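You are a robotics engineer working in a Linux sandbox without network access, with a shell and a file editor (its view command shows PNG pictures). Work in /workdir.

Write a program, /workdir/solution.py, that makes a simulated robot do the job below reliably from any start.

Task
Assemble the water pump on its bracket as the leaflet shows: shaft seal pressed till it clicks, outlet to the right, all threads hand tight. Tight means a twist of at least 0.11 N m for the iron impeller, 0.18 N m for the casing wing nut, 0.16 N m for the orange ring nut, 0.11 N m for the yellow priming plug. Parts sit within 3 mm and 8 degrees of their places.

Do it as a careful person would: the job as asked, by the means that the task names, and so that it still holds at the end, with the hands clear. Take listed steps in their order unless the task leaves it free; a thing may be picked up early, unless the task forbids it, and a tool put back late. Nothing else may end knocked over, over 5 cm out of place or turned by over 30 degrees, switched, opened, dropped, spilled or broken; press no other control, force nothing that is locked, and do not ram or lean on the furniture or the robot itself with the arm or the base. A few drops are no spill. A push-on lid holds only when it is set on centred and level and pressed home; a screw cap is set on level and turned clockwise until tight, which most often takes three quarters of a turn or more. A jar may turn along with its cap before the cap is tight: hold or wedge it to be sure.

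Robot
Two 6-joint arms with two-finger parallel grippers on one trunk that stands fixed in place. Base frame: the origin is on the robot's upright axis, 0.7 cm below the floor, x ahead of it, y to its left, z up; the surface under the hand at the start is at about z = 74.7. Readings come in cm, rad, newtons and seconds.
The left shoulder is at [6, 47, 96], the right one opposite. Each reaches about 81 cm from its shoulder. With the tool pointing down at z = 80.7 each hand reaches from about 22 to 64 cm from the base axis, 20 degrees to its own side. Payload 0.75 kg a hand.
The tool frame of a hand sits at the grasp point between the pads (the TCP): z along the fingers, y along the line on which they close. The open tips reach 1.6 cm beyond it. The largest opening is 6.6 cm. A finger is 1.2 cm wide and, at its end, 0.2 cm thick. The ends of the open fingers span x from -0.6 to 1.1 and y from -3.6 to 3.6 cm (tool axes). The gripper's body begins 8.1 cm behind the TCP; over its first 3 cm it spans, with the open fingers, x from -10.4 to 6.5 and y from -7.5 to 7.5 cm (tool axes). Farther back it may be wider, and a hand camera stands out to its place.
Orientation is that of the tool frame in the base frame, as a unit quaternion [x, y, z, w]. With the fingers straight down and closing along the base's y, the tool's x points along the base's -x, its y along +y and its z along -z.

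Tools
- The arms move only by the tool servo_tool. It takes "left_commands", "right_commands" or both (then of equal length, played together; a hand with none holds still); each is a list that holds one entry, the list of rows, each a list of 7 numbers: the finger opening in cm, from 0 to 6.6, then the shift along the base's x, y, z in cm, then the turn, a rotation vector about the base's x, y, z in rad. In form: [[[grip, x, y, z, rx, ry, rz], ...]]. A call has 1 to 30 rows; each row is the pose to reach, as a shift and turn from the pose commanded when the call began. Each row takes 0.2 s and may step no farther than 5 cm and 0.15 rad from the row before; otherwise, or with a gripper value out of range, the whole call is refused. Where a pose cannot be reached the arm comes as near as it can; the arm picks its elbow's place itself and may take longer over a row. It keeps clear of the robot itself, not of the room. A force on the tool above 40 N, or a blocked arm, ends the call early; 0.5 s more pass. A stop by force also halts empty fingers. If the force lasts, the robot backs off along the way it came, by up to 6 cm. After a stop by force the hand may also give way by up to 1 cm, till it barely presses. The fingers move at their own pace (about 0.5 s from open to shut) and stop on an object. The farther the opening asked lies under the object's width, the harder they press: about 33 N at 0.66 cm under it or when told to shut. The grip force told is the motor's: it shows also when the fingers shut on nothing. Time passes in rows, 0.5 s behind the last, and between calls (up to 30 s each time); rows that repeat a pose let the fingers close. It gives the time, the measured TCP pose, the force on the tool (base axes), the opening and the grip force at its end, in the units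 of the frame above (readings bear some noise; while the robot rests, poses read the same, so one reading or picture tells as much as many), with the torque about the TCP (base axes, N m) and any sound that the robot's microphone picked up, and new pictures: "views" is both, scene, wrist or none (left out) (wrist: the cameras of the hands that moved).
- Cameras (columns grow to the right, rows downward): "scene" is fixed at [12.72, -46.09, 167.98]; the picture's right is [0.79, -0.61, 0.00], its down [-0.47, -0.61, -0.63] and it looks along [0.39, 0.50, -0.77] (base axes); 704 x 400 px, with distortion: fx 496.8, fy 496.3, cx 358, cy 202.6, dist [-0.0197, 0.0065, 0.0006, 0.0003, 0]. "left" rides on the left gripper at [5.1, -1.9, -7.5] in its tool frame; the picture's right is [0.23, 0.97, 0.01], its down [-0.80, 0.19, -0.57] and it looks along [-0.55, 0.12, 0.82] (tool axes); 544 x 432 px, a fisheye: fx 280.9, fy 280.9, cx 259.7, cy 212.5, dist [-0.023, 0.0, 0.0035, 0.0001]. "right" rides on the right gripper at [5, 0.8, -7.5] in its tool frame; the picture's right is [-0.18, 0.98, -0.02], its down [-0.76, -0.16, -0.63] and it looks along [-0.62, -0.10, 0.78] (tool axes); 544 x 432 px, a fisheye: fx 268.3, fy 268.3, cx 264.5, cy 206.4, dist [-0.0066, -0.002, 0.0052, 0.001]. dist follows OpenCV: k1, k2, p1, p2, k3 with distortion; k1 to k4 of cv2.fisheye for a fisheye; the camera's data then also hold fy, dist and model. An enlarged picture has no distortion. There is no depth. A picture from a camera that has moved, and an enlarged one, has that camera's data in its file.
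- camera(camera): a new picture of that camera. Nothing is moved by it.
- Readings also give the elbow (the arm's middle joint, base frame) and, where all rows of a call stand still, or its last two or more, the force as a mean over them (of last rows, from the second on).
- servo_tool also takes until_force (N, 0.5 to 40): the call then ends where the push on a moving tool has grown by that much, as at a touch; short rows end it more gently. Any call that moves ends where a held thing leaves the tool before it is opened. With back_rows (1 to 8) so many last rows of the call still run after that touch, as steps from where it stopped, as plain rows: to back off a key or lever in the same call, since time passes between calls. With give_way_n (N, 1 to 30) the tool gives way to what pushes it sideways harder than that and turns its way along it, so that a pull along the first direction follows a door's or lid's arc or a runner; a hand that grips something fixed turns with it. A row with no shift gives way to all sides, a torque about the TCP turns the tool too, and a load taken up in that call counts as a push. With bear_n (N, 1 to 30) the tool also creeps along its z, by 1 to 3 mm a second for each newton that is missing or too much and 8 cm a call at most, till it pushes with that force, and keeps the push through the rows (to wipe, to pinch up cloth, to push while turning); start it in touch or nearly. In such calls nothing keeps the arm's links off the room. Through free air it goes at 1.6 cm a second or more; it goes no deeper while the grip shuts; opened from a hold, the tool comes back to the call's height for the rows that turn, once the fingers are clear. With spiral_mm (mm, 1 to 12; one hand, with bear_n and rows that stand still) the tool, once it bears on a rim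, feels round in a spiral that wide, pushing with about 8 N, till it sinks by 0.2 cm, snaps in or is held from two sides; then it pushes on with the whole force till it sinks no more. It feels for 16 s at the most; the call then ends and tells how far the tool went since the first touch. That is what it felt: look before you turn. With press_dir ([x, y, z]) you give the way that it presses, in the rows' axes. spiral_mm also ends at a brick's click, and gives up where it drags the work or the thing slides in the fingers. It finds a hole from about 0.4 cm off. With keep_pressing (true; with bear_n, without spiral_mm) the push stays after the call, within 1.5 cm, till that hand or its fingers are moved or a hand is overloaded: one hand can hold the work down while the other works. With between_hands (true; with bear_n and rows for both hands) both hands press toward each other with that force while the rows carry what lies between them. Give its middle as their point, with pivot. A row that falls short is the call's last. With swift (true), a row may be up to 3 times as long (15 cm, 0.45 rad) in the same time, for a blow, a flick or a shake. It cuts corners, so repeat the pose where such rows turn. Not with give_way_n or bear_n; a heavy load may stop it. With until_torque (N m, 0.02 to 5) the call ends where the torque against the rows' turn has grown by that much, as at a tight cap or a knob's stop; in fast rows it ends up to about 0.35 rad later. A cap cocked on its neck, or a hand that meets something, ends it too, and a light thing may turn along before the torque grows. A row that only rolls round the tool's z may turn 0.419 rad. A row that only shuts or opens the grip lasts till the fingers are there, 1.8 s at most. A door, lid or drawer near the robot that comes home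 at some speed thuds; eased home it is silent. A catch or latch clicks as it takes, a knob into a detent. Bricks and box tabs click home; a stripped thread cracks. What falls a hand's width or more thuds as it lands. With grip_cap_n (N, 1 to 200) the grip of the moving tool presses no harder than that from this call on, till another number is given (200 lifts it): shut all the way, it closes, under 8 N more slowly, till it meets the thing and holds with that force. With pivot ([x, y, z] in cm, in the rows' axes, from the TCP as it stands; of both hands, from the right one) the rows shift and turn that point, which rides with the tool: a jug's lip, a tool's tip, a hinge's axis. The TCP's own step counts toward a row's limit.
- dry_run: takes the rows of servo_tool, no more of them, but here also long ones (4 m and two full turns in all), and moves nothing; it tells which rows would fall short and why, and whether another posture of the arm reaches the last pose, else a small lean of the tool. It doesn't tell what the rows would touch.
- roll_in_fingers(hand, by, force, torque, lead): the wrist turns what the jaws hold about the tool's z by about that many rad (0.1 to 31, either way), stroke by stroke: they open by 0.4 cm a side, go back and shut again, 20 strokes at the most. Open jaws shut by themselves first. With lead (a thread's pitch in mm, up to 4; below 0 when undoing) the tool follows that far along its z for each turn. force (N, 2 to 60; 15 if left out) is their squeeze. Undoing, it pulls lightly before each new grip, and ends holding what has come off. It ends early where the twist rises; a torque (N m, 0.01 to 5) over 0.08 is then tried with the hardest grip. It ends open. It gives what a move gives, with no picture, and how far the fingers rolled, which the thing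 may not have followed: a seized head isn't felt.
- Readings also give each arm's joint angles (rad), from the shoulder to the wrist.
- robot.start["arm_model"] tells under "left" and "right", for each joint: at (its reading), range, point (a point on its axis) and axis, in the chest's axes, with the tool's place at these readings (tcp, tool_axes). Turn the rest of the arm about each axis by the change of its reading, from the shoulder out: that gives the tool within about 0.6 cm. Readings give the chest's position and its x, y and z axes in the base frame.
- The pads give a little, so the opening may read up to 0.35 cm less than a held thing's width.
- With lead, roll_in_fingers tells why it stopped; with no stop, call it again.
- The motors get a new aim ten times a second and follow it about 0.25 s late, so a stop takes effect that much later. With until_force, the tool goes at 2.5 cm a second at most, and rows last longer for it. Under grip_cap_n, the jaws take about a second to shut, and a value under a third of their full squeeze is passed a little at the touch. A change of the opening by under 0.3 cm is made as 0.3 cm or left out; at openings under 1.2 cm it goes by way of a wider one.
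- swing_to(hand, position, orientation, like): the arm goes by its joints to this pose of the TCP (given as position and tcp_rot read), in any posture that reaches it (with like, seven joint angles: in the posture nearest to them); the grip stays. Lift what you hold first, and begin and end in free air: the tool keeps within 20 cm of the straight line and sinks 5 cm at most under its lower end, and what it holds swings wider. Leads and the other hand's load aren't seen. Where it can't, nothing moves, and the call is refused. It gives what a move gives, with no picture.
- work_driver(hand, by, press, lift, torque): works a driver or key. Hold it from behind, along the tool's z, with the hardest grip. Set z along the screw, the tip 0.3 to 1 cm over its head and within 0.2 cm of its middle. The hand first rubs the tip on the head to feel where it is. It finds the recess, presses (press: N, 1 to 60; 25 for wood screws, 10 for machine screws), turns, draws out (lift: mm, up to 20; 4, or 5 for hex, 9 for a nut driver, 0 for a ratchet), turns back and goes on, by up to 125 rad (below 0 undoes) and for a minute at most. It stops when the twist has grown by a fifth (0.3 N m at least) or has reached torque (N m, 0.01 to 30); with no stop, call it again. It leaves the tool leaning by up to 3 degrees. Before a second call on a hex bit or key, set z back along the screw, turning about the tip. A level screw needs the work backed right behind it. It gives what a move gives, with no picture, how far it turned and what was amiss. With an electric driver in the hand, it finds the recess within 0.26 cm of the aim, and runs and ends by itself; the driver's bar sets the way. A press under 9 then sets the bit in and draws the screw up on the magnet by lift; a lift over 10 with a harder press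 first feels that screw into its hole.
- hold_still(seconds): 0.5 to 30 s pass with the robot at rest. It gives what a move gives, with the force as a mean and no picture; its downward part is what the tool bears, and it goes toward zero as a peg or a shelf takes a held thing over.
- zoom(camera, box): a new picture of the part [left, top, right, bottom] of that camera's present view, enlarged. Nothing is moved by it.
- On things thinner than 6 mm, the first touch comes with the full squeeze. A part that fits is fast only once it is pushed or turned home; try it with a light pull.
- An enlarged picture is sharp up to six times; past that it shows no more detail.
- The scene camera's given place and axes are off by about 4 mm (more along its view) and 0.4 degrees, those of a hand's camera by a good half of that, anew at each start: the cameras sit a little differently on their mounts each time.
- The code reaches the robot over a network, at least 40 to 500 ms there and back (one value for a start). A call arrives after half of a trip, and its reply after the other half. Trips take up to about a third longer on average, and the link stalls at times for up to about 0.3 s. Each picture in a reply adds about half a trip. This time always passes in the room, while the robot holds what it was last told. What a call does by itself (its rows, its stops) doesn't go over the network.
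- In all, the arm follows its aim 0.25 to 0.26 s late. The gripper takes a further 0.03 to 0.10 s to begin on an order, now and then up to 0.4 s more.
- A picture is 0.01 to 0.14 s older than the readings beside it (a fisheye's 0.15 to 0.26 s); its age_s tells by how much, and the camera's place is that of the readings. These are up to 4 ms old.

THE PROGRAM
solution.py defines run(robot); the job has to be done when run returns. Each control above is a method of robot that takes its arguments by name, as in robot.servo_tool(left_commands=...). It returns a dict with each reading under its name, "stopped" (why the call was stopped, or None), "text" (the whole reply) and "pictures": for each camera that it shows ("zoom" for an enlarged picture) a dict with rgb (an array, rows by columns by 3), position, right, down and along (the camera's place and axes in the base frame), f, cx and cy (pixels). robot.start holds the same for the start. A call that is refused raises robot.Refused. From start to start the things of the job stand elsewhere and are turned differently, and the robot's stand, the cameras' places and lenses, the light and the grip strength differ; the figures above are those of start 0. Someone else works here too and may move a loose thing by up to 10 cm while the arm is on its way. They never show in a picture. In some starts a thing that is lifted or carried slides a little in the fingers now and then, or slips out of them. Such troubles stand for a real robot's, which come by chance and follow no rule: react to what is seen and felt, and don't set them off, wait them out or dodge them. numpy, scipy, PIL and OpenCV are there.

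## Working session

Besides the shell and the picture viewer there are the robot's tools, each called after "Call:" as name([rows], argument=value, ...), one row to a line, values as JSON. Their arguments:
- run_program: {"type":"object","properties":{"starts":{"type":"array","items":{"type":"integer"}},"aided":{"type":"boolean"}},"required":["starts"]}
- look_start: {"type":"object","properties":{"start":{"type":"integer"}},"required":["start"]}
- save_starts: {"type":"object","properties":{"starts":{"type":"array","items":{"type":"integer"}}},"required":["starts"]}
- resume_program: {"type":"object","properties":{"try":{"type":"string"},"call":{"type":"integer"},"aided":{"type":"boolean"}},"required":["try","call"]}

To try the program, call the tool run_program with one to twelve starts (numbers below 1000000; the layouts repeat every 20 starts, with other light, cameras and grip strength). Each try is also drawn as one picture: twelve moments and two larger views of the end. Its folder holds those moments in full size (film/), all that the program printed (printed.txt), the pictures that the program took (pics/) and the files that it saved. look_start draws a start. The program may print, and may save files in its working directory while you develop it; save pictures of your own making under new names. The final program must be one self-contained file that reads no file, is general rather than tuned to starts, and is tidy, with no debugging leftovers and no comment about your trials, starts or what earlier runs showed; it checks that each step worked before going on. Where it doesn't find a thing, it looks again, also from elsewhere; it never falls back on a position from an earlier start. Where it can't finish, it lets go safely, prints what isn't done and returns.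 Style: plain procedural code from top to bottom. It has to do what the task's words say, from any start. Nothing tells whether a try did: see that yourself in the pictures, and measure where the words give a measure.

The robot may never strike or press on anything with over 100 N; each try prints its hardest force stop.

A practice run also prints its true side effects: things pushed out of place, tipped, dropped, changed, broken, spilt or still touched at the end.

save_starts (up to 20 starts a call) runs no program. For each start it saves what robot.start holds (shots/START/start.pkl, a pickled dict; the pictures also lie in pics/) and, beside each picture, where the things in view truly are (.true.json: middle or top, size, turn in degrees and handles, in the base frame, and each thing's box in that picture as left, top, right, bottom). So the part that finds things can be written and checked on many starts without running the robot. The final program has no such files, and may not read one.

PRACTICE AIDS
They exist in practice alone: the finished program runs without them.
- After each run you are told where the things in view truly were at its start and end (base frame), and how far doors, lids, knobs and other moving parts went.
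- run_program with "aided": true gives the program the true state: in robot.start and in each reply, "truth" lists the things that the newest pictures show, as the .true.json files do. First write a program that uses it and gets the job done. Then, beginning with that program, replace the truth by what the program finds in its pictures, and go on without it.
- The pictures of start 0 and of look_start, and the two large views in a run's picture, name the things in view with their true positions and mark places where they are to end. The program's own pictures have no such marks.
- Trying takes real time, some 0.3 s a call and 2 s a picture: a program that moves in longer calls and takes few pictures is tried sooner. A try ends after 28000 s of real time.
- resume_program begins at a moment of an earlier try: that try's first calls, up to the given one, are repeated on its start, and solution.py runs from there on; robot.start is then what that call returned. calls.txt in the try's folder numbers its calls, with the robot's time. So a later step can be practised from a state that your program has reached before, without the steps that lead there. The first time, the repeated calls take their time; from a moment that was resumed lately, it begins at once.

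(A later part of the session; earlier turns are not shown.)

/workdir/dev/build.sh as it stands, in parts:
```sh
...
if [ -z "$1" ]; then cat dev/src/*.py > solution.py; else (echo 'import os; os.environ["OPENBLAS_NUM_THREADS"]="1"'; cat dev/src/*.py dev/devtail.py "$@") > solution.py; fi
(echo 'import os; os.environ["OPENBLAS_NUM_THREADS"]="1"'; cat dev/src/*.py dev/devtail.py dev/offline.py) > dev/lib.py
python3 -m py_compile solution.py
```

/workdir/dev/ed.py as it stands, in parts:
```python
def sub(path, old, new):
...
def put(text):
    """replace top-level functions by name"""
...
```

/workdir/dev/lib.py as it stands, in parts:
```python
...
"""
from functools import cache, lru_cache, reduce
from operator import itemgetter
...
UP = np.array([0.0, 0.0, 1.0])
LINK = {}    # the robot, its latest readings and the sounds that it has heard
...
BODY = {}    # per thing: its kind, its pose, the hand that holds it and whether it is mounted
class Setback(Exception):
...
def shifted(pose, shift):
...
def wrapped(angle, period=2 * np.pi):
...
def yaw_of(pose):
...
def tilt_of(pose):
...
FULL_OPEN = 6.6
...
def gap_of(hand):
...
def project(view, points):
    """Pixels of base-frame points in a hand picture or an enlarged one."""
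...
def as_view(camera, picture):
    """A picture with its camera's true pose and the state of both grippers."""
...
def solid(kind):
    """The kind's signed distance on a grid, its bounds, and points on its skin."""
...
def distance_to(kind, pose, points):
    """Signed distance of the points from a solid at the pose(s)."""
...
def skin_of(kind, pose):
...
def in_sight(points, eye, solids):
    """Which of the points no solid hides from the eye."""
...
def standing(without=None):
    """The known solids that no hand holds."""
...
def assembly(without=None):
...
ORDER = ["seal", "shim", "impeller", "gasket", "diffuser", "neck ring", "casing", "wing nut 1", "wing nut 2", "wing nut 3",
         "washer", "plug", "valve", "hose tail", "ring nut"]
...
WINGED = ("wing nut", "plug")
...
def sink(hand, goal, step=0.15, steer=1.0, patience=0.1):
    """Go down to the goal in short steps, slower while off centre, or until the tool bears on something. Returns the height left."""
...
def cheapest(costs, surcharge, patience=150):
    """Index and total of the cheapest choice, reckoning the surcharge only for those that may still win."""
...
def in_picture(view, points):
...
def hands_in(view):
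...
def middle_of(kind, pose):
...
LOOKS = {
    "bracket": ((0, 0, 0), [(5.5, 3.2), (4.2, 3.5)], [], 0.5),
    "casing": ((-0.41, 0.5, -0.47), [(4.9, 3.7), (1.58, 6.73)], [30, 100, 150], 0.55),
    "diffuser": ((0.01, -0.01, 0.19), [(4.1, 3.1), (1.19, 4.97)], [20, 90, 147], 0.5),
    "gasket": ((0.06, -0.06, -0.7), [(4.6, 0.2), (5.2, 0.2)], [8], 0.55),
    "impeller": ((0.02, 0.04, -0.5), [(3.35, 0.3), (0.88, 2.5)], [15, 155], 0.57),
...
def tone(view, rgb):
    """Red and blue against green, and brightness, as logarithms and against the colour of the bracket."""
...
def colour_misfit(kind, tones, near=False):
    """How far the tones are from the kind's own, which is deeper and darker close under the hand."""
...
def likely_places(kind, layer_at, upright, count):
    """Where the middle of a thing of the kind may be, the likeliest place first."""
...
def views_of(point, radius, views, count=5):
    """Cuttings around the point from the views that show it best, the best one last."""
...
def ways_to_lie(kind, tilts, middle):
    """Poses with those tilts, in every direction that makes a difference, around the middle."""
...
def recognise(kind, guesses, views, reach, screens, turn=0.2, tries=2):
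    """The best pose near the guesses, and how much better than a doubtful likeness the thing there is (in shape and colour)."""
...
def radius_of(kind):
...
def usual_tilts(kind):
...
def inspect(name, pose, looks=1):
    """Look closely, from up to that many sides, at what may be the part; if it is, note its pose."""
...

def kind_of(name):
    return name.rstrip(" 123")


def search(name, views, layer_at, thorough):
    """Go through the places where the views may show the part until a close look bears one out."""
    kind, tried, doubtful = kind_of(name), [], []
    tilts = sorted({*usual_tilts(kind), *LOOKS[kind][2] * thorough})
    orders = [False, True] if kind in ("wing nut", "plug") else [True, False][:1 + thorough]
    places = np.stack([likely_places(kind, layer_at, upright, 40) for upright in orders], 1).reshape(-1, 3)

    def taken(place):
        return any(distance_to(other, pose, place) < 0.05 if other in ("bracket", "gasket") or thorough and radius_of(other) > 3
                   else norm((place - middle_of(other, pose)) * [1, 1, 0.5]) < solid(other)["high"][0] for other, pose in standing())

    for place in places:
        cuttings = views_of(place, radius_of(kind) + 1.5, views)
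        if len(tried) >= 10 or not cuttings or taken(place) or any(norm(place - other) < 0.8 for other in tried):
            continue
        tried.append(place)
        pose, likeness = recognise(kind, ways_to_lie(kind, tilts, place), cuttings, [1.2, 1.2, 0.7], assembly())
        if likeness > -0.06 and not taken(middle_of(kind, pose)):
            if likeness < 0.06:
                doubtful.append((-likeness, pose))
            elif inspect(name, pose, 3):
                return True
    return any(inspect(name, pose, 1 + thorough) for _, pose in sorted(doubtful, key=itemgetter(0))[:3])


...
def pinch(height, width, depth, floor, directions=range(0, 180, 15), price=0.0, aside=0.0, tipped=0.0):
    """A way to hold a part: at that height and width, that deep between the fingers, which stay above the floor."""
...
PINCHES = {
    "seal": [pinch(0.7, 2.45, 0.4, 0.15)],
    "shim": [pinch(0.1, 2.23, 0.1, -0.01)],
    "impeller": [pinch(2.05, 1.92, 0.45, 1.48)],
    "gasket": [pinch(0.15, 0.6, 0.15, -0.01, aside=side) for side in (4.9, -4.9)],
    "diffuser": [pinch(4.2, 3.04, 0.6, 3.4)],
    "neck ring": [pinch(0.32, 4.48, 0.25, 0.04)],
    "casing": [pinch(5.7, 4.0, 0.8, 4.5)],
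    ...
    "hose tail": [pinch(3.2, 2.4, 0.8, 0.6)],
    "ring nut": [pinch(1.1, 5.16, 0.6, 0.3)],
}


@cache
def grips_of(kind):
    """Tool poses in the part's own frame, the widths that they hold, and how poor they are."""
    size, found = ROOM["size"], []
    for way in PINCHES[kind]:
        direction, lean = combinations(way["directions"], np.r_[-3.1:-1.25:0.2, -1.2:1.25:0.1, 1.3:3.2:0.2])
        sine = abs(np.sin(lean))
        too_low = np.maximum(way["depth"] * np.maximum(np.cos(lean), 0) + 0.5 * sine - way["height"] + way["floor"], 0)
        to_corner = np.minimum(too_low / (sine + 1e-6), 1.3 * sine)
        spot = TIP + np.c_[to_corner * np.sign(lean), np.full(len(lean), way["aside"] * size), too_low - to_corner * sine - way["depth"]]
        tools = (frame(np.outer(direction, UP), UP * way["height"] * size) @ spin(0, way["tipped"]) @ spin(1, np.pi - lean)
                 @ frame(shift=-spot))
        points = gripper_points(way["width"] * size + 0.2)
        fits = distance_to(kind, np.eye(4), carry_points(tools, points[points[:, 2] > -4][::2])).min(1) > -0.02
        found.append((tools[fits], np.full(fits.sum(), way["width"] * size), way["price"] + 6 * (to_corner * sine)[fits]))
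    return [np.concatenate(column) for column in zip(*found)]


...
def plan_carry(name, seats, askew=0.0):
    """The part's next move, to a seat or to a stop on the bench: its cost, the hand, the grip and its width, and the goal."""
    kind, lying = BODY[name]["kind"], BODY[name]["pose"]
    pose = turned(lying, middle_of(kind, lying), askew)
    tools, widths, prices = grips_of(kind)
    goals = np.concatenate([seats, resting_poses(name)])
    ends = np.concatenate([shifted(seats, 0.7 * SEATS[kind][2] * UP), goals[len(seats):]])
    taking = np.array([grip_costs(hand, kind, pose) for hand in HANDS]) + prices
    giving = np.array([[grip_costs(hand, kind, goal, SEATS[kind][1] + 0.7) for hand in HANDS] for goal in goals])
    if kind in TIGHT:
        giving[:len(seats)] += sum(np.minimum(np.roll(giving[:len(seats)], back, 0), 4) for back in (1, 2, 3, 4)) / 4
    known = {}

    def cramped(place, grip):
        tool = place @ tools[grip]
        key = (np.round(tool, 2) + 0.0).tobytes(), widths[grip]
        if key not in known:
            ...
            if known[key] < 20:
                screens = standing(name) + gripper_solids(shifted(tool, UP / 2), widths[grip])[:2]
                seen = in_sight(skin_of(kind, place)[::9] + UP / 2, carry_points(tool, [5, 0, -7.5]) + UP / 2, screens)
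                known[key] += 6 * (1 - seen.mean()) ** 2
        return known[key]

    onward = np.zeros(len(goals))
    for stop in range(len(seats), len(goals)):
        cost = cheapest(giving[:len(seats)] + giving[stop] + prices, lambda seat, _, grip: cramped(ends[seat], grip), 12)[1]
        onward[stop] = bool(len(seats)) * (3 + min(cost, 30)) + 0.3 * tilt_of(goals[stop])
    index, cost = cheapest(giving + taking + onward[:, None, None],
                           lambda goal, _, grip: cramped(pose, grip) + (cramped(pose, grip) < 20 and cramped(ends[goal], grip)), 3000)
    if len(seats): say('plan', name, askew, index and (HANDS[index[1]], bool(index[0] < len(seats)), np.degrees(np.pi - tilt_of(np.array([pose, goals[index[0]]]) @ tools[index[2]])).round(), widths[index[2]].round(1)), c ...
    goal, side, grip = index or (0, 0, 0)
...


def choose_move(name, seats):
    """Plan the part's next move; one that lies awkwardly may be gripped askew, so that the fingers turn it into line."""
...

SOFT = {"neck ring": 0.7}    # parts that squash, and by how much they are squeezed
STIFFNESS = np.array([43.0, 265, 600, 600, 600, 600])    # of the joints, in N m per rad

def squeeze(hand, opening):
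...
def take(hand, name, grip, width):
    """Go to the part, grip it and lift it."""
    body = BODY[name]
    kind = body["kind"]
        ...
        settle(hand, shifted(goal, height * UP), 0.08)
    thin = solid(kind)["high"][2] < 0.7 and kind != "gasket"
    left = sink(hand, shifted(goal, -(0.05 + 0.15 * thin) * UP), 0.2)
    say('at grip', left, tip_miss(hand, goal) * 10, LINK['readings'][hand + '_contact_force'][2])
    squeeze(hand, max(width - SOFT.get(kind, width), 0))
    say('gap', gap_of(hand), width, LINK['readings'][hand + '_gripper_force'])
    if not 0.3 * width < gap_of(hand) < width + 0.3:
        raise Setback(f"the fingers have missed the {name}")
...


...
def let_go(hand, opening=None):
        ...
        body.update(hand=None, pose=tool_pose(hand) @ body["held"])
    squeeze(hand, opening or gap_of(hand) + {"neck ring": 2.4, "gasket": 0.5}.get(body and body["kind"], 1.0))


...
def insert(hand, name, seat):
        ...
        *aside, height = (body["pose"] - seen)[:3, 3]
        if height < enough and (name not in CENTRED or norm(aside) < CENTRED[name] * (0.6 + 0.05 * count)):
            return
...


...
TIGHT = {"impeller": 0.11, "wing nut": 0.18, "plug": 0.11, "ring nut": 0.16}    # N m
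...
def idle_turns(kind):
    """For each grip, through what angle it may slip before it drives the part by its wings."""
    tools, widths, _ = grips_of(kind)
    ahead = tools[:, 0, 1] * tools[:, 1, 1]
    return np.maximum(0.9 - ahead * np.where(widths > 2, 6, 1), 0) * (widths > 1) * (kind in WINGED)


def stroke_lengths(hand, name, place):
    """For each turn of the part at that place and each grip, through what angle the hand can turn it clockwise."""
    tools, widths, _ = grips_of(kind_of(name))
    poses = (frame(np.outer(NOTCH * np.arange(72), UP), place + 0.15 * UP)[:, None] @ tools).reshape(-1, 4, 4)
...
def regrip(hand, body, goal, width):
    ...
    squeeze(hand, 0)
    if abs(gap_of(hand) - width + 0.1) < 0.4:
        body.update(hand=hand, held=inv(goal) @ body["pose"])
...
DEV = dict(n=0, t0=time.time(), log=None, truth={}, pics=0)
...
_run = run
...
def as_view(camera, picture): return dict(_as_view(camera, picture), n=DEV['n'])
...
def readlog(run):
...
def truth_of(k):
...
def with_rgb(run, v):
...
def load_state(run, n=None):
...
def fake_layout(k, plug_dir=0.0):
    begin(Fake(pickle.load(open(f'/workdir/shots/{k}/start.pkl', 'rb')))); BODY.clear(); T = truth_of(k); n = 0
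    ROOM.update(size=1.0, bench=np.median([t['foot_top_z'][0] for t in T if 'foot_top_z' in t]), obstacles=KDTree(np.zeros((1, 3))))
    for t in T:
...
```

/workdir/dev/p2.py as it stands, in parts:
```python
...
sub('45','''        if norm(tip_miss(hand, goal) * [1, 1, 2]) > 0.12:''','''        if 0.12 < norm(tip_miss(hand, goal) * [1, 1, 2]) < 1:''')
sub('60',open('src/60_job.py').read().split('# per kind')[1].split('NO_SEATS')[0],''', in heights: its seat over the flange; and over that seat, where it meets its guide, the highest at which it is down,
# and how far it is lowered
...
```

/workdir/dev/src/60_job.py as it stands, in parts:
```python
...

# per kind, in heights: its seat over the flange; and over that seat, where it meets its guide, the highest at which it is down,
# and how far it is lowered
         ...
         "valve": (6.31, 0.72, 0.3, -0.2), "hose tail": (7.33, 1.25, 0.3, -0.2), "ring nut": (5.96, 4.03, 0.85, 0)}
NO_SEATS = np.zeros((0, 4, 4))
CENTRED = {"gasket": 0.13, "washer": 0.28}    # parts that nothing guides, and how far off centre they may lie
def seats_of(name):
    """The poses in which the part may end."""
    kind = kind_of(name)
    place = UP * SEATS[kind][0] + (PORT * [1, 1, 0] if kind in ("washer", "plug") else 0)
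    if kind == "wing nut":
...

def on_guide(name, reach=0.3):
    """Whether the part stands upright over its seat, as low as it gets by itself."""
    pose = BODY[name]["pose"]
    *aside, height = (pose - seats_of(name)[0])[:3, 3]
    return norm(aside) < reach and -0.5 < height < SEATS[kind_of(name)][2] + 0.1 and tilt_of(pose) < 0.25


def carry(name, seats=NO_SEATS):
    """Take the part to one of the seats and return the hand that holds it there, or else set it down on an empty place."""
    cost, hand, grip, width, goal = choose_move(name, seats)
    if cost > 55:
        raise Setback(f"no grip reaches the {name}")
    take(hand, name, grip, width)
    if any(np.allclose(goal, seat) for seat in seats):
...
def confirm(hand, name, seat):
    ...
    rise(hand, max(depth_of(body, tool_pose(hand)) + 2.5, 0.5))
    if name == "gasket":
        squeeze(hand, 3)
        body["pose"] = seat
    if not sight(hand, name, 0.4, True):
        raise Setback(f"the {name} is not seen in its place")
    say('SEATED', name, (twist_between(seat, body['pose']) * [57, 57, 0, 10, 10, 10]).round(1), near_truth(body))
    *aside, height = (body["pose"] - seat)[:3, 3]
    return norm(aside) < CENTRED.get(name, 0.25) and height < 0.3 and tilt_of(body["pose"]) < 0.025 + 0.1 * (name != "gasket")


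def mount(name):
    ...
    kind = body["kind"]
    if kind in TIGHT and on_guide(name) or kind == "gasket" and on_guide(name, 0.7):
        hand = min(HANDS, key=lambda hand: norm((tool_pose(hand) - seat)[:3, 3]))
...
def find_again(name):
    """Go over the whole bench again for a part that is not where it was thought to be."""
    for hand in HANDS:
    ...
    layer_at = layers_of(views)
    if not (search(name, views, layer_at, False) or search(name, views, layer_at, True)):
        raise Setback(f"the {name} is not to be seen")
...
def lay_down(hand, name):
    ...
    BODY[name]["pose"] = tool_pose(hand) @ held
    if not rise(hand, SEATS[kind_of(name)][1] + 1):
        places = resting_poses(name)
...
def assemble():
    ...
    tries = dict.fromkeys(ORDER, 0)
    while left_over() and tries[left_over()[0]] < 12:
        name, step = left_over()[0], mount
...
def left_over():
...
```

```bash
cd /workdir/dev; cat > p3.py <<'E'
from ed import *
sub('40', '''    "neck ring": [pinch(0.32, 4.48, 0.25, 0.04)],''',
 '''    "neck ring": [*[pinch(0.32, 0.64, 0.22, 0.06, aside=side) for side in (1.92, -1.92)], pinch(0.32, 4.4, 0.22, 0.06, price=25.0)],''')
sub('40', '''    "ring nut": [pinch(1.1, 5.16, 0.6, 0.3)],
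}
''', '''    "ring nut": [pinch(1.1, 5.16, 0.6, 0.3)],
}
# holds aslant the wings, which are steady only while the nut is on its stud
TURNING_PINCHES = {"wing nut": [pinch(1.05, width, 0.55, 0.2, [direction], 2.0 + 5 * abs(angle), tipped=angle)
                                for direction, width in ((120, 2.6), (130, 2.25), (140, 1.7)) for angle in (0, 0.17, -0.17)]}
''')
sub('40', 'def grips_of(kind):', 'def grips_of(kind, turning=False):')
sub('40', 'for way in PINCHES[kind]:', 'for way in PINCHES[kind] + TURNING_PINCHES.get(kind, []) * turning:')
sub('40', '''    ends = np.concatenate([shifted(seats, 0.7 * SEATS[kind][2] * UP), goals[len(seats):]])''',
 '''    clear_at = SEATS[kind].entry + 0.4 if kind == "neck ring" else 0.7 * SEATS[kind].down
    ends = np.concatenate([shifted(seats, clear_at * UP), goals[len(seats):]])''')
sub('40', 'SEATS[kind][1] + 0.7', 'SEATS[kind].entry + 0.7')
sub('45', 'SOFT = {"neck ring": 0.7}    # parts that squash, and by how much they are squeezed\n', '')
sub('45', '''    thin = solid(kind)["high"][2] < 0.7 and kind != "gasket"
    left = sink(hand, shifted(goal, -(0.05 + 0.15 * thin) * UP), 0.2)''', '''    thin, soft = kind in ("shim", "washer"), kind == "neck ring"
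    left = sink(hand, shifted(goal, -(0.05 + 0.15 * thin) * UP), 0.2)''')
sub('45', 'squeeze(hand, max(width - SOFT.get(kind, width), 0))', 'squeeze(hand, (width - 0.33) * soft)')
sub('45', 'if not 0.3 * width < gap_of(hand) < width + 0.3:', 'if not (soft or 0.3 * width < gap_of(hand) < width + 0.3):')
sub('45', '{"neck ring": 2.4, "gasket": 0.5}', '{"neck ring": 0.75, "gasket": 0.5}')
sub('45', '''        if height < enough and (name not in CENTRED or norm(aside) < CENTRED[name] * (0.6 + 0.05 * count)):''',
 '''        if height < enough and norm(aside) < CENTRED.get(name, 0.8) * (0.6 + 0.05 * count):''')
sub('50', '''    tools, widths, _ = grips_of(kind)
    ahead''', '''    tools, widths, _ = grips_of(kind, True)
    ahead''')
sub('50', 'np.where(widths > 2, 6, 1)', 'np.where(widths > 1.5, 6, 1)')
sub('50', 'grips_of(kind_of(name))', 'grips_of(kind_of(name), True)')
sub('50', 'tools, widths, prices = grips_of(kind)', 'tools, widths, prices = grips_of(kind, True)')
sub('50', 'if abs(gap_of(hand) - width + 0.1) < 0.4:', 'if (1.2 if body["kind"] == "wing nut" else width) - 0.5 < gap_of(hand) < width + 0.4:')
s = open('src/60_job.py').read()
a, b = s.index('# per kind, in heights'), s.index('NO_SEATS =')
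s = s[:a] + '''# A seat's height over the flange; and over that seat, where the part meets its guide, the highest at which it is down,
# and how far it is lowered.
Seat = namedtuple("Seat", "height entry down lowest")
SEATS = {"seal": Seat(0, 2.5, 0.6, 0.25), "shim": Seat(1.16, 1.34, 0.6, 0), "impeller": Seat(1.4, 1.14, 0.85, 0),
         "gasket": Seat(0, 2.2, 1.2, 0.9), "diffuser": Seat(0, 2.8, 0.2, -0.2), "neck ring": Seat(3.2, 1.77, 1.45, 0.95),
         "casing": Seat(0.3, 5.7, 0.3, -0.2), "wing nut": Seat(4.6, 1.4, 1.15, 0), "washer": Seat(4.63, 0.1, 0.3, 0),
         "plug": Seat(3.72, 1.13, 0.65, 0), "valve": Seat(6.31, 0.72, 0.3, -0.2), "hose tail": Seat(7.33, 1.25, 0.3, -0.2),
         "ring nut": Seat(5.96, 4.03, 0.85, 0)}
''' + s[b:]
s = s.replace('SEATS[kind][0]', 'SEATS[kind].height').replace('SEATS[kind_of(name)][2]', 'SEATS[kind_of(name)].down').replace('SEATS[kind_of(name)][1]', 'SEATS[kind_of(name)].entry')
open('src/60_job.py', 'w').write(s)
sub('10', 'from functools', 'from collections import namedtuple\nfrom functools')
put('''def on_guide(name, reach=0.3):
    """Whether the part stands upright over its seat, as low as it gets by itself."""
    pose = BODY[name]["pose"]
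    *aside, height = (pose - seats_of(name)[0])[:3, 3]
    return norm(aside) < reach and -0.5 < height < SEATS[kind_of(name)].down + 0.1 and tilt_of(pose) < 0.25


def in_place(name):
    """Whether the part, as it was last seen, sits level in its seat."""
    pose, seat = BODY[name]["pose"], seats_of(name)[0]
    *aside, height = (pose - seat)[:3, 3]
    return (norm(aside) < CENTRED.get(name, 0.25) and height < 0.3 and tilt_of(pose) < 0.025 + 0.1 * (name != "gasket")
            and (name != "casing" or abs(wrapped(yaw_of(pose) - yaw_of(seat))) < 0.1))''')
sub('60', '''    if name == "gasket":
        squeeze(hand, 3)
        body["pose"] = seat
''', '''    if name in ("gasket", "neck ring"):
        squeeze(hand, 3 if name == "gasket" else FULL_OPEN)
        body["pose"] = seat
''')
sub('60', '''    *aside, height = (body["pose"] - seat)[:3, 3]
    return norm(aside) < CENTRED.get(name, 0.25) and height < 0.3 and tilt_of(body["pose"]) < 0.025 + 0.1 * (name != "gasket")
''', '''    return in_place(name)
''')
sub('60', '''    if kind in TIGHT and on_guide(name) or kind == "gasket" and on_guide(name, 0.7):''',
'''    if kind in TIGHT and on_guide(name) or kind == "gasket" and on_guide(name, 0.7) or kind != "seal" and in_place(name):''')
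sub('60', 'while left_over() and tries[left_over()[0]] < 12:', 'while left_over() and tries[left_over()[0]] < 12 and LINK["readings"]["t"] < PATIENCE:')
sub('60', 'NO_SEATS = np', 'PATIENCE = 7200    # s after which no new step is begun\nNO_SEATS = np')
put('''def kind_of(name):
    return name.rstrip(" 123")


def places_on_pump(name, views):
    """Where on the pump the part may have come to rest: on its own guide, or where the views show its colour."""
    kind = kind_of(name)
    places = list(middle_of(kind, seats_of(name)[0]) + np.outer(np.arange(0.3, SEATS[kind].entry + 0.8, 1.1), UP))
    points = np.vstack([skin_of(*piece) for piece in assembly()]) + (0.2 + solid(kind)["high"][2] / 3) * UP
    points = points[np.min([distance_to(*piece, points) for piece in assembly()], 0) > 0.15]
    matches, sightings = np.zeros(len(points)), np.ones(len(points))
    for view in views_of(places[0], 12, views, 10):
        seen = in_picture(view, points) & in_sight(points, view["pose"][:3, 3], [*assembly(), *hands_in(view)])
        columns, rows = project(view, points[seen]).round().astype(int).T
        matches[seen] += np.exp(-0.5 * colour_misfit(kind, tone(view, view["rgb"][rows, columns])))
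        sightings += seen
    for _ in range(3):
        places.append(points[np.argmax(matches / sightings)])
        matches[norm(points - places[-1], axis=1) < radius_of(kind) + 1] = 0
    return places''')
put('''def search(name, views, places, thorough):
    """Go through the places where the views may show the part until a close look bears one out."""
    kind, doubtful = kind_of(name), []
    tilts = sorted({*usual_tilts(kind), *LOOKS[kind][2] * thorough})
    for place in places:
        cuttings = views_of(place, radius_of(kind) + 1.5, views)
        if not cuttings:
            continue
        pose, likeness = recognise(kind, ways_to_lie(kind, tilts, place), cuttings, [1.2, 1.2, 0.7], assembly())
        if likeness > -0.06 and not taken(name, middle_of(kind, pose), thorough):
            if likeness < 0.06:
                doubtful.append((-likeness, pose))
            elif inspect(name, pose, 3):
                return True
    return any(inspect(name, pose, 1 + thorough) for _, pose in sorted(doubtful, key=itemgetter(0))[:3])


def taken(name, place, thorough):
    """Whether a known thing rules out that the part has its middle at that place."""
    seat = middle_of(kind_of(name), seats_of(name)[0])
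    if thorough and norm(place[:2] - seat[:2]) < 1.5 and place[2] > seat[2] - 0.4:
        return False
    return any(distance_to(other, pose, place) < 0.05 if other in ("bracket", "gasket") or thorough and radius_of(other) > 3
               else norm((place - middle_of(other, pose)) * [1, 1, 0.5]) < solid(other)["high"][0] for other, pose in standing())


def places_on_bench(name, layer_at, thorough):
    """The ten likeliest places for the part at which no known thing stands."""
    kind, places = kind_of(name), []
    orders = [False, True] if kind in WINGED else [True, False][:1 + thorough]
    for place in np.stack([likely_places(kind, layer_at, upright, 40) for upright in orders], 1).reshape(-1, 3):
        if not taken(name, place, thorough) and all(norm(place - other) > 0.8 for other in places):
            places.append(place)
    return places[:10]''')
sub('38', 'search(name, views, layer_at, thorough)\n    map', 'search(name, views, places_on_bench(name, layer_at, thorough), thorough)\n    map')
sub('60', '''    if not (search(name, views, layer_at, False) or search(name, views, layer_at, True)):''',
'''    if not (any(search(name, views, places_on_bench(name, layer_at, thorough), thorough) for thorough in (False, True))
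            or search(name, views, places_on_pump(name, views), True)):''')
sub('60', '"""Go over the whole bench again', '"""Go over the whole bench and the pump again')
E
python3 p3.py; ./b e10; (python3 t_plan.py 0 2 4 6 8 15 > o0 & python3 t_plan.py 1 3 5 7 11 17 > o1; wait; cat o0 o1)
```

```text
0 [49.  2.] plug:r17l5 [] 36s
2 [52. -8.] impe:l7 plug:r12r7 [] 40s
4 [49. -6.] plug:r12 [] 45s
6 [51. -7.] plug:r4 ['casi>wing nut 2:1'] 35s
8 [53.  0.] wing1:r15l2 wing2:r3(20-90) plug:l7 [] 34s
15 [56.  5.] gask:r6 wing1:l1(30-135) wing2:l7(5-50) plug:r5 [] 25s
1 [49.  8.] plug:r5 ['casi>wing nut 2:3'] 36s
3 [ 53. -18.] plug:r8 [] 44s
5 [49. -8.] plug:r7 [] 38s
7 [48. -0.] plug:l10 ['casi>plug:6'] 38s
11 [47.  8.] neck:l37 plug:l12l8r8 [] 63s
17 [52. -3.] wing1:r7 wing2:r3(15-110) plug:r63 [] 37s
```

```bash
cd /workdir/dev; cat > t.py <<'E'
from lib import *
import lib
for k in range(20):
    fake_layout(k, k*1.0)
    if 'bracket' not in BODY or 'neck ring' not in BODY: print(k, 'n/a'); continue
    for name in ORDER[:5]: BODY[name]=dict(kind=name,pose=seats_of(name)[0],hand=None,mounted=True)
    print(k, BODY['neck ring']['pose'][:2,3], end=' '); choose_move('neck ring', seats_of('neck ring'))
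E
python3 t.py | cut -c1-130
```

```text
0 [24.3 22.1] plan neck ring 0.00 ('left', True, array([34., 34.]), np.float64(0.6)) 3.36 checks 82
1 [37.4 43.7] plan neck ring 0.00 ('left', True, array([0., 0.]), np.float64(0.6)) 1.33 checks 59
2 [45.8 14.6] plan neck ring 0.00 ('left', True, array([46., 46.]), np.float64(0.6)) 4.47 checks 19
3 [49.2 22.3] plan neck ring 0.00 ('left', False, array([0., 0.]), np.float64(0.6)) 4.41 checks 82
4 [29.5 33.2] plan neck ring 0.00 ('left', True, array([34., 34.]), np.float64(0.6)) 3.97 checks 60
5 [ 63.8 -12.7] plan neck ring 0.00 ('right', True, array([34., 34.]), np.float64(0.6)) 3.32 checks 21
6 [52.9 39.4] plan neck ring 0.00 ('left', True, array([40., 40.]), np.float64(0.6)) 3.58 checks 54
7 [52.  33.5] plan neck ring 0.00 ('left', True, array([34., 34.]), np.float64(0.6)) 2.76 checks 31
8 [66.6 30.6] plan neck ring 0.00 ('left', True, array([34., 34.]), np.float64(0.6)) 2.64 checks 17
9 [ 50. -15.] plan neck ring 0.00 ('right', True, array([34., 34.]), np.float64(0.6)) 2.86 checks 28
10 [34.6 40.6] plan neck ring 0.00 ('left', True, array([40., 40.]), np.float64(0.6)) 4.47 checks 72
11 [47.7 52.4] plan neck ring 0.00 ('left', True, array([0., 0.]), np.float64(0.6)) 36.81 checks 199
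12 [35.  34.3] plan neck ring 0.00 ('left', True, array([34., 34.]), np.float64(0.6)) 3.36 checks 82
13 [50.   1.4] plan neck ring 0.00 ('right', True, array([34., 34.]), np.float64(0.6)) 2.74 checks 16
14 [46.9 38.9] plan neck ring 0.00 ('left', True, array([40., 40.]), np.float64(0.6)) 4.15 checks 59
15 [53.9 48.5] plan neck ring 0.00 ('left', True, array([34., 34.]), np.float64(0.6)) 2.73 checks 31
16 [52.8 30.8] plan neck ring 0.00 ('left', False, array([0., 0.]), np.float64(0.6)) 5.32 checks 57
17 [43.  42.8] plan neck ring 0.00 ('left', True, array([34., 34.]), np.float64(0.6)) 3.12 checks 66
18 [ 60.9 -12.6] plan neck ring 0.00 ('right', True, array([34., 34.]), np.float64(0.6)) 3.65 checks 67
19 [41.8 27.8] plan neck ring 0.00 ('left', True, array([40., 40.]), np.float64(0.6)) 4.17 checks 135
```

```bash
cd /workdir/dev; cat > t.py <<'E'
from lib import *
import lib
fake_layout(11, 11.0)
for t in truth_of(11):
    if norm(np.subtract(t['centre'][:2], [47.7,52.4]))<14: print(t['name'], t['centre'], t.get('size'))
for k in (11,17):
  for d in (k*1.0, 0.5, 2.0, 3.5):
    fake_layout(k, d); print(k, d, BODY['plug']['pose'][:3,3], [(t['name'], t['centre']) for t in truth_of(k) if 0.1<norm(np.subtract(t['centre'][:2], middle_of('plug',BODY['plug']['pose'])[:2]))<9])
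    for name in ORDER[:11]: BODY[name]=dict(kind=kind_of(name),pose=seats_of(name)[0],hand=None,mounted=True)
    lib.say=lambda *a:None
    for hop in range(4):
        c,hand,grip,w,goal=choose_move('plug',seats_of('plug')); print('  ',hand,round(c,1),round(w,1),goal[:3,3],np.degrees(tilt_of(goal)).round())
        if c>55 or norm((goal-seats_of('plug')[0])[:3,3])<1: break
        BODY['plug']['pose']=goal
E
python3 t.py | cut -c1-200
```

```text
red neck ring [47.7, 52.4, 74.9] None
11 11.0 [54.69 11.82 76.3 ] [('iron impeller', [54.0, 2.9, 76.9])]
   left 12.2 0.5 [31.73  0.72 76.24] 90.0
   left 8.1 0.5 [31.92  0.01 76.24] 90.0
   right 8.0 0.5 [29.79 -1.24 76.24] 90.0
   left 6.7 0.5 [47.2   1.55 82.07] 0.0
11 0.5 [53.45  9.72 76.3 ] [('iron impeller', [54.0, 2.9, 76.9])]
   left 13.5 0.8 [29.76 -1.22 76.24] 90.0
   left 6.8 0.5 [47.2   1.55 82.07] 0.0
11 2.0 [55.29  9.1  76.3 ] [('iron impeller', [54.0, 2.9, 76.9])]
   left 10.6 0.5 [47.2   1.55 82.07] 0.0
11 3.5 [56.03 10.9  76.3 ] [('iron impeller', [54.0, 2.9, 76.9])]
   left 22.0 4.0 [31.91 -0.23 76.24] 90.0
   right 8.0 0.5 [29.59 -1.1  76.24] 90.0
   left 7.3 0.5 [47.2   1.55 82.07] 0.0
17 17.0 [63.39  2.07 75.7 ] []
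   right 63.1 1.6 [51.64 -8.96 81.57] 0.0
17 0.5 [61.75  0.02 75.7 ] []
   left 41.5 3.4 [32.28  0.74 75.74] 90.0
   right 7.5 0.5 [51.64 -8.96 81.57] 0.0
17 2.0 [63.59 -0.6  75.7 ] []
   left 33.8 0.8 [51.64 -8.96 81.57] 0.0
17 3.5 [64.33  1.2  75.7 ] []
   right 41.0 1.6 [51.64 -8.96 81.57] 0.0
```

```bash
cd /workdir/dev; python3 - <<'E'
from ed import *
sub('40', '''        cost = cheapest(giving[:len(seats)] + giving[stop] + prices, lambda seat, _, grip: cramped(ends[seat], grip), 12)[1]''',
'''        cost = cheapest(giving[:len(seats)] + giving[stop] + prices,
                        lambda seat, _, grip: cramped(ends[seat], grip) + cramped(goals[stop], grip), 12)[1]''')
sub('offline.py', "bench=np.median([t['foot_top_z'][0] for t in T if 'foot_top_z' in t])", "bench=np.percentile([t['foot_top_z'][0] for t in T if 'foot_top_z' in t], 25)")
E
cat > e10.py <<'E'
def experiment(robot):
    global PATIENCE
    PATIENCE = 4800
    _run(robot)
E
./b e10; (python3 t_plan.py 0 2  > o0 & python3 t_plan.py 11 > o1; wait; cat o0 o1)
cat > t.py <<'E'
from lib import *
# smoke test of places_on_pump with saved survey pictures
run='/workdir/runs/020_start0'; load_state(run, 833)
L=readlog(run)[1:]; views=[]
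for n,name,a,r in L:
    if 'left_position' in r: LINK['readings']=r
    if 711<n<833 and name=='camera':
        DEV['n']=n; views.append(with_rgb(run, as_view(a['camera'], r['pictures'][a['camera']])))
BODY.pop('diffuser'); t=time.time()
P=places_on_pump('diffuser', views); print(np.array(P), time.time()-t)
import lib
lib.inspect=lambda name,pose,looks=1: print('inspect',pose[:3,3],np.degrees(tilt_of(pose)),looks)
search('diffuser',views,P,True); print(time.time()-t, seats_of('diffuser')[0][:3,3])
E
python3 t.py; (vmstat 120 200 > /tmp/vm.txt 2>&1 &)
```

```text
0 [49.  2.] plug:r18l5 [] 42s
2 [52. -8.] impe:l7 plug:r15r5 [] 43s
11 [47.  8.] plug:l14r5 [] 49s
[[49.24  2.26 80.86]
 [49.24  2.26 81.96]
 [49.24  2.26 83.06]
 [48.06  2.18 81.07]
 [47.73  8.18 79.16]
 [41.81  7.3  76.76]] 0.27278923988342285
inspect [49.31  2.18 78.32] 3.006901646587056 3
inspect [49.31  2.18 78.32] 3.019705080636815 3
inspect [49.31  2.17 78.32] 2.933504447032724 2
10.801748037338257 [49.24  2.26 78.13]
```

```bash
free -m
```

```text
               total        used        free      shared  buff/cache   available
Mem:            3984         383        3438          13         409        3601
Swap:              0           0           0
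```

Call:
run_program(starts=[3,6,8,11,13,15,17], aided=true)

```text
start 3: the program ran to its end; ended at 2154 s after 1317 calls; force stops 0; side effects: none; picture: runs/023_start3/film.png
truly, at the start (base frame, cm): brass shim middle [50.2, -34.7, 76.4], turned -83.0 degrees; cream diffuser middle [32.6, -11.2, 77.0], turned 100.0 degrees; red neck ring middle [49.2, 22.3, 74.9]; large casing gasket middle [59.1, -38.6, 76.5], turned -98.0 degrees; blue pump casing middle [61.3, -8.3, 77.9], turned -173.0 degrees; check valve middle [66.8, -52.6, 75.7], turned -120.0 degrees; grey hose tail middle [43.2, 3.7, 76.8], turned 143.0 degrees; green plug washer middle [43.5, -38.8, 75.7], turned -85.0 degrees; shaft seal middle [47.9, -52.1, 75.2], turned -72.0 degrees; iron impeller middle [40.5, 24.0, 75.9], turned 146.0 degrees; casing wing nut middle [40.7, -43.8, 76.3], turned -129.0 degrees; casing wing nut middle [37.2, -27.6, 75.3], turned -55.0 degrees; casing wing nut middle [47.0, -45.9, 76.3], turned -112.0 degrees; orange ring nut middle [56.6, 10.5, 75.6], turned -103.0 degrees; yellow priming plug middle [41.9, -55.3, 75.7], turned -121.0 degrees; yellow tee spanner middle [50.0, -58.6, 80.2], turned -2.0 degrees
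truly, at the end (base frame, cm): cream diffuser middle [51.5, -19.1, 80.2], turned 63.0 degrees; red neck ring middle [30.8, -0.2, 74.9]; large casing gasket middle [51.5, -19.1, 77.9], turned -86.0 degrees; blue pump casing middle [61.3, -8.3, 77.9], turned -173.0 degrees; check valve middle [66.8, -52.6, 75.7], turned -120.0 degrees; grey hose tail middle [43.2, 3.7, 76.8], turned 143.0 degrees; green plug washer middle [43.5, -38.8, 75.7], turned -85.0 degrees; iron impeller middle [51.5, -19.1, 80.4], turned 172.0 degrees; casing wing nut middle [40.7, -43.8, 76.3], turned -129.0 degrees; casing wing nut middle [37.2, -27.6, 75.3], turned -55.0 degrees; casing wing nut middle [47.0, -45.9, 76.3], turned -112.0 degrees; orange ring nut middle [56.6, 10.5, 75.6], turned -103.0 degrees; yellow priming plug middle [41.9, -55.3, 75.7], turned -121.0 degrees; rubber grommet middle [44.2, 39.3, 76.5], turned -126.0 degrees; yellow tee spanner middle [50.0, -58.6, 80.2], turned -2.0 degrees; rubber grommet middle [47.3, 47.5, 76.6], turned -92.0 degrees
Not mounted: neck ring, casing, wing nut 1, wing nut 2, wing nut 3, washer, plug, valve, hose tail, ring nut
real 3558 cpu 173 pics 268 mem 393

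start 6: the program ran to its end; ended at 1829 s after 1244 calls; force stops 0; side effects: none; picture: runs/023_start6/film.png
truly, at the start (base frame, cm): brass shim middle [43.6, -25.9, 74.1], turned -117.0 degrees; cream diffuser middle [28.1, -22.1, 75.6], turned -128.0 degrees; red neck ring middle [52.9, 39.4, 73.3]; large casing gasket middle [58.1, -26.9, 75.0], turned -95.0 degrees; blue pump casing middle [61.9, 9.1, 76.4], turned -90.0 degrees; check valve middle [40.5, -13.3, 74.2], turned 159.0 degrees; grey hose tail middle [60.4, 23.3, 75.3], turned -160.0 degrees; green plug washer middle [47.8, -29.4, 74.5], turned -88.0 degrees; shaft seal middle [63.7, -49.2, 73.6], turned 136.0 degrees; iron impeller middle [66.9, 30.5, 74.4], turned 26.0 degrees; casing wing nut middle [48.2, 9.2, 73.8], turned 54.0 degrees; casing wing nut middle [53.0, -12.7, 74.4], turned 13.0 degrees; casing wing nut middle [36.9, -36.8, 73.8], turned 95.0 degrees; orange ring nut middle [28.9, -0.2, 74.1], turned -87.0 degrees; yellow priming plug middle [34.4, -30.7, 74.2], turned 132.0 degrees; yellow tee spanner middle [47.0, -46.0, 78.2], turned -4.0 degrees
truly, at the end (base frame, cm): cream diffuser middle [49.9, -6.6, 78.9], turned 136.0 degrees; red neck ring middle [28.5, -13.4, 73.3]; large casing gasket middle [49.8, -6.6, 76.5], turned -68.0 degrees; blue pump casing middle [61.9, 9.1, 76.4], turned -90.0 degrees; check valve middle [40.5, -13.3, 74.2], turned 159.0 degrees; grey hose tail middle [60.4, 23.3, 75.3], turned -160.0 degrees; green plug washer middle [40.8, -26.8, 74.1], turned -80.0 degrees; iron impeller middle [49.8, -6.6, 79.0], turned -168.0 degrees; casing wing nut middle [48.2, 9.2, 73.8], turned 54.0 degrees; casing wing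 nut middle [53.0, -12.7, 74.4], turned 13.0 degrees; casing wing nut middle [36.9, -36.8, 73.8], turned 95.0 degrees; orange ring nut middle [28.9, -0.2, 74.1], turned -87.0 degrees; yellow priming plug middle [34.4, -30.7, 74.2], turned 132.0 degrees; yellow tee spanner middle [47.0, -46.0, 78.2], turned -4.0 degrees; rubber intake sleeve middle [38.5, -50.0, 74.4], turned -119.0 degrees; dowel sleeve middle [34.3, -57.8, 73.9], turned -65.0 degrees
Not mounted: neck ring, casing, wing nut 1, wing nut 2, wing nut 3, washer, plug, valve, hose tail, ring nut
real 3022 cpu 142 pics 252 mem 397

start 8: the program ran to its end; ended at 1850 s after 1249 calls; force stops 0; side effects: none; picture: runs/023_start8/film.png
truly, at the start (base frame, cm): brass shim middle [43.8, -16.6, 75.4], turned -111.0 degrees; cream diffuser middle [50.5, 16.1, 76.9], turned 54.0 degrees; red neck ring middle [66.6, 30.6, 74.6]; large casing gasket middle [60.1, -20.3, 76.3], turned -97.0 degrees; blue pump casing middle [65.3, 14.5, 77.7], turned -95.0 degrees; check valve middle [43.0, -22.3, 76.4], turned 57.0 degrees; grey hose tail middle [56.1, 39.9, 76.6], turned 9.0 degrees; green plug washer middle [49.3, -19.4, 76.2], turned -104.0 degrees; shaft seal middle [72.7, -25.9, 74.9], turned -62.0 degrees; iron impeller middle [38.9, 27.6, 75.6], turned 34.0 degrees; casing wing nut middle [61.3, -6.3, 75.1], turned 179.0 degrees; casing wing nut middle [40.6, -0.5, 75.1], turned 9.0 degrees; casing wing nut middle [29.4, -3.6, 75.1], turned 46.0 degrees; orange ring nut middle [33.1, 15.8, 75.4], turned 145.0 degrees; yellow priming plug middle [41.1, -9.7, 75.4], turned -27.0 degrees; yellow tee spanner middle [48.1, -39.8, 79.7], turned -6.0 degrees
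truly, at the end (base frame, cm): cream diffuser middle [52.4, -0.6, 80.2], turned -11.0 degrees; red neck ring middle [32.7, 5.4, 74.6]; large casing gasket middle [52.4, -0.6, 77.8], turned -120.0 degrees; blue pump casing middle [65.3, 14.5, 77.7], turned -95.0 degrees; check valve middle [43.0, -22.3, 76.4], turned 57.0 degrees; grey hose tail middle [56.1, 39.9, 76.6], turned 9.0 degrees; green plug washer middle [49.3, -19.4, 76.2], turned -104.0 degrees; iron impeller middle [52.4, -0.6, 80.3], turned 39.0 degrees; casing wing nut middle [61.3, -6.3, 75.1], turned 179.0 degrees; casing wing nut middle [40.6, -0.5, 75.1], turned 9.0 degrees; casing wing nut middle [29.4, -3.6, 75.1], turned 46.0 degrees; orange ring nut middle [33.1, 15.8, 75.4], turned 145.0 degrees; yellow priming plug middle [41.1, -9.7, 75.4], turned -27.0 degrees; rubber intake sleeve middle [33.5, -44.6, 75.6], turned -40.0 degrees; dowel sleeve middle [37.2, -48.0, 75.2], turned -88.0 degrees; yellow tee spanner middle [48.1, -39.8, 79.7], turned -6.0 degrees
Not mounted: neck ring, casing, wing nut 1, wing nut 2, wing nut 3, washer, plug, valve, hose tail, ring nut
real 2939 cpu 118 pics 246 mem 396

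start 11: the program ran to its end; ended at 2739 s after 1758 calls; force stops 2, the hardest at 40 N; side effects: none; picture: runs/023_start11/film.png
truly, at the start (base frame, cm): brass shim middle [47.6, -8.9, 76.4], turned -95.0 degrees; cream diffuser middle [30.1, 5.3, 77.1], turned 118.0 degrees; red neck ring middle [47.7, 52.4, 74.9]; large casing gasket middle [56.4, -11.7, 76.5], turned -90.0 degrees; blue pump casing middle [57.1, 24.0, 78.0], turned -121.0 degrees; check valve middle [70.2, 40.3, 75.7], turned 137.0 degrees; grey hose tail middle [32.2, 29.7, 76.8], turned 177.0 degrees; green plug washer middle [41.9, -9.6, 75.7], turned -96.0 degrees; shaft seal middle [57.5, -22.0, 76.1], turned 106.0 degrees; iron impeller middle [54.0, 2.9, 76.9], turned -71.0 degrees; casing wing nut middle [39.8, 24.5, 75.4], turned -51.0 degrees; casing wing nut middle [43.5, -17.4, 76.3], turned -1.0 degrees; casing wing nut middle [29.9, -20.2, 75.4], turned 124.0 degrees; orange ring nut middle [29.7, 39.7, 75.7], turned -125.0 degrees; yellow priming plug middle [54.7, 10.4, 76.3], turned -179.0 degrees; yellow tee spanner middle [48.7, -31.9, 79.8], turned 1.0 degrees
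truly, at the end (base frame, cm): cream diffuser middle [48.1, 7.6, 80.5], turned 149.0 degrees; red neck ring middle [30.0, 1.0, 74.9]; large casing gasket middle [48.0, 7.6, 78.1], turned -67.0 degrees; blue pump casing middle [57.1, 24.0, 78.0], turned -121.0 degrees; check valve middle [70.2, 40.3, 75.7], turned 137.0 degrees; grey hose tail middle [32.2, 29.7, 76.8], turned 177.0 degrees; green plug washer middle [41.9, -9.6, 75.7], turned -96.0 degrees; iron impeller middle [48.1, 7.6, 80.7], turned 40.0 degrees; casing wing nut middle [39.8, 24.5, 75.4], turned -51.0 degrees; casing wing nut middle [43.5, -17.4, 76.3], turned -1.0 degrees; casing wing nut middle [29.9, -20.2, 75.4], turned 124.0 degrees; orange ring nut middle [29.7, 39.7, 75.7], turned -125.0 degrees; yellow priming plug middle [54.7, 10.4, 76.3], turned -179.0 degrees; dowel sleeve middle [33.8, -46.5, 75.3], turned -61.0 degrees; dowel sleeve middle [35.5, -53.7, 75.3], turned -46.0 degrees; rubber intake sleeve middle [34.8, -34.4, 75.8], turned -130.0 degrees
Not mounted: neck ring, casing, wing nut 1, wing nut 2, wing nut 3, washer, plug, valve, hose tail, ring nut
real 4304 cpu 218 pics 357 mem 416

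start 13: the program ran to its end; ended at 1907 s after 1402 calls; force stops 3, the hardest at 40 N; side effects: none; picture: runs/023_start13/film.png
truly, at the start (base frame, cm): brass shim middle [48.3, -25.8, 74.3], turned -87.0 degrees; cream diffuser middle [42.6, 19.3, 75.7], turned -59.0 degrees; red neck ring middle [50.0, 1.4, 73.5]; large casing gasket middle [62.4, -30.1, 75.1], turned -90.0 degrees; blue pump casing middle [66.6, 3.0, 76.6], turned -109.0 degrees; check valve middle [40.7, -45.9, 74.3], turned -66.0 degrees; grey hose tail middle [49.4, 26.2, 75.4], turned -143.0 degrees; green plug washer middle [47.9, -30.1, 74.3], turned -104.0 degrees; shaft seal middle [70.3, -45.4, 73.8], turned 125.0 degrees; iron impeller middle [40.8, 5.5, 74.5], turned 19.0 degrees; casing wing nut middle [47.1, -37.4, 74.9], turned 25.0 degrees; casing wing nut middle [31.9, -20.8, 74.0], turned -28.0 degrees; casing wing nut middle [39.5, -28.5, 74.0], turned -133.0 degrees; orange ring nut middle [75.6, 30.8, 74.3], turned -170.0 degrees; yellow priming plug middle [42.7, -19.4, 74.3], turned -158.0 degrees
truly, at the end (base frame, cm): cream diffuser middle [55.4, -10.0, 79.0], turned -94.0 degrees; red neck ring middle [34.4, -3.7, 73.5]; large casing gasket middle [55.4, -10.1, 76.6], turned -46.0 degrees; blue pump casing middle [66.6, 3.0, 76.6], turned -109.0 degrees; check valve middle [40.7, -45.9, 74.3], turned -66.0 degrees; grey hose tail middle [49.4, 26.2, 75.4], turned -143.0 degrees; green plug washer middle [47.9, -30.1, 74.3], turned -104.0 degrees; iron impeller middle [55.4, -10.1, 79.2], turned -180.0 degrees; casing wing nut middle [47.1, -37.4, 74.9], turned 25.0 degrees; casing wing nut middle [31.9, -20.8, 74.0],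 turned -28.0 degrees; casing wing nut middle [39.5, -28.5, 74.0], turned -133.0 degrees; orange ring nut middle [75.6, 30.8, 74.3], turned -170.0 degrees; yellow priming plug middle [42.7, -19.4, 74.3], turned -158.0 degrees; rubber intake sleeve middle [38.5, -55.2, 74.5], turned -77.0 degrees; yellow tee spanner middle [51.6, -49.4, 78.7], turned -6.0 degrees; dowel sleeve middle [34.8, -60.0, 74.0], turned -144.0 degrees
Not mounted: neck ring, casing, wing nut 1, wing nut 2, wing nut 3, washer, plug, valve, hose tail, ring nut
real 3168 cpu 148 pics 267 mem 395

start 15: the program ran to its end; ended at 2315 s after 1571 calls; force stops 1, the hardest at 40 N; side effects: none; picture: runs/023_start15/film.png
truly, at the start (base frame, cm): brass shim middle [52.0, -13.5, 76.4], turned -104.0 degrees; cream diffuser middle [42.4, 19.2, 77.0], turned -127.0 degrees; red neck ring middle [53.9, 48.5, 74.9]; large casing gasket middle [62.0, -15.8, 76.5], turned -99.0 degrees; blue pump casing middle [62.4, 22.1, 77.9], turned -6.0 degrees; check valve middle [48.0, -3.3, 76.0], turned 28.0 degrees; grey hose tail middle [75.3, 34.4, 76.8], turned 178.0 degrees; green plug washer middle [45.5, -17.1, 75.7], turned -95.0 degrees; shaft seal middle [55.9, -29.2, 75.2], turned -84.0 degrees; iron impeller middle [49.2, 31.6, 75.9], turned -58.0 degrees; casing wing nut middle [29.7, -10.9, 75.4], turned -80.0 degrees; casing wing nut middle [34.6, -10.7, 75.4], turned 25.0 degrees; casing wing nut middle [30.8, -17.7, 75.4], turned -171.0 degrees; orange ring nut middle [37.5, 3.3, 75.6], turned -61.0 degrees; yellow priming plug middle [47.6, -12.8, 76.6], turned 90.0 degrees; yellow tee spanner middle [50.5, -35.0, 80.3], turned -6.0 degrees
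truly, at the end (base frame, cm): cream diffuser middle [54.5, 4.3, 80.2], turned 169.0 degrees; red neck ring middle [30.4, 14.8, 74.9]; large casing gasket middle [54.5, 4.4, 77.9], turned -119.0 degrees; blue pump casing middle [62.4, 22.1, 77.9], turned -6.0 degrees; check valve middle [48.0, -3.3, 76.0], turned 28.0 degrees; grey hose tail middle [75.3, 34.4, 76.8], turned 178.0 degrees; green plug washer middle [45.5, -17.1, 75.7], turned -95.0 degrees; iron impeller middle [54.5, 4.3, 80.4], turned 135.0 degrees; casing wing nut middle [29.7, -10.9, 75.4], turned -80.0 degrees; casing wing nut middle [34.6, -10.7, 75.4], turned 25.0 degrees; casing wing nut middle [30.8, -17.7, 75.4], turned -171.0 degrees; orange ring nut middle [37.5, 3.3, 75.6], turned -61.0 degrees; yellow priming plug middle [47.6, -12.8, 76.6], turned 90.0 degrees; dowel sleeve middle [38.1, -42.8, 75.5], turned -106.0 degrees; rubber intake sleeve middle [39.4, -38.1, 75.9], turned -49.0 degrees; dowel sleeve middle [39.4, -57.0, 75.5], turned -123.0 degrees
Not mounted: neck ring, casing, wing nut 1, wing nut 2, wing nut 3, washer, plug, valve, hose tail, ring nut
real 4075 cpu 120 pics 251 mem 388

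start 17: the program ran to its end; ended at 1558 s after 1189 calls; force stops 0; side effects: none; picture: runs/023_start17/film.png
truly, at the start (base frame, cm): brass shim middle [46.1, -17.5, 75.6], turned -93.0 degrees; cream diffuser middle [32.9, 5.2, 77.0], turned 131.0 degrees; red neck ring middle [43.0, 42.8, 74.9]; large casing gasket middle [59.4, -23.1, 76.5], turned -96.0 degrees; blue pump casing middle [61.7, 20.6, 77.9], turned 21.0 degrees; check valve middle [60.9, -40.8, 75.7], turned -3.0 degrees; grey hose tail middle [73.1, 31.3, 76.7], turned -5.0 degrees; green plug washer middle [43.6, -21.7, 75.6], turned -95.0 degrees; shaft seal middle [71.9, -40.2, 75.2], turned -166.0 degrees; iron impeller middle [58.3, 36.9, 75.9], turned 167.0 degrees; casing wing nut middle [65.0, -8.5, 75.3], turned -16.0 degrees; casing wing nut middle [36.8, -4.5, 75.3], turned 128.0 degrees; casing wing nut middle [41.1, -7.1, 75.3], turned 70.0 degrees; orange ring nut middle [47.5, 22.0, 75.6], turned 177.0 degrees; yellow priming plug middle [63.0, 0.7, 75.7], turned -115.0 degrees
truly, at the end (base frame, cm): brass shim middle [52.5, -2.7, 79.0], turned -39.0 degrees; cream diffuser middle [52.5, -2.7, 80.2], turned 124.0 degrees; red neck ring middle [30.6, 5.2, 74.9]; large casing gasket middle [52.5, -2.7, 77.9], turned -134.0 degrees; blue pump casing middle [61.7, 20.6, 77.9], turned 21.0 degrees; check valve middle [60.9, -40.8, 75.7], turned -3.0 degrees; green plug washer middle [43.6, -21.7, 75.6], turned -95.0 degrees; shaft seal middle [52.4, -2.7, 78.3], turned -127.0 degrees; iron impeller middle [52.4, -2.7, 80.4], turned -123.0 degrees; casing wing nut middle [65.0, -8.5, 75.3], turned -16.0 degrees; casing wing nut middle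 [36.8, -4.5, 75.3], turned 128.0 degrees; casing wing nut middle [41.1, -7.1, 75.3], turned 70.0 degrees; orange ring nut middle [47.5, 22.0, 75.6], turned 177.0 degrees; yellow priming plug middle [63.0, 0.7, 75.7], turned -115.0 degrees; yellow tee spanner middle [48.0, -42.0, 79.9], turned -6.0 degrees; dowel sleeve middle [37.2, -50.5, 75.4], turned -100.0 degrees
Not mounted: neck ring, casing, wing nut 1, wing nut 2, wing nut 3, washer, plug, valve, hose tail, ring nut
real 2833 cpu 117 pics 191 mem 323
```

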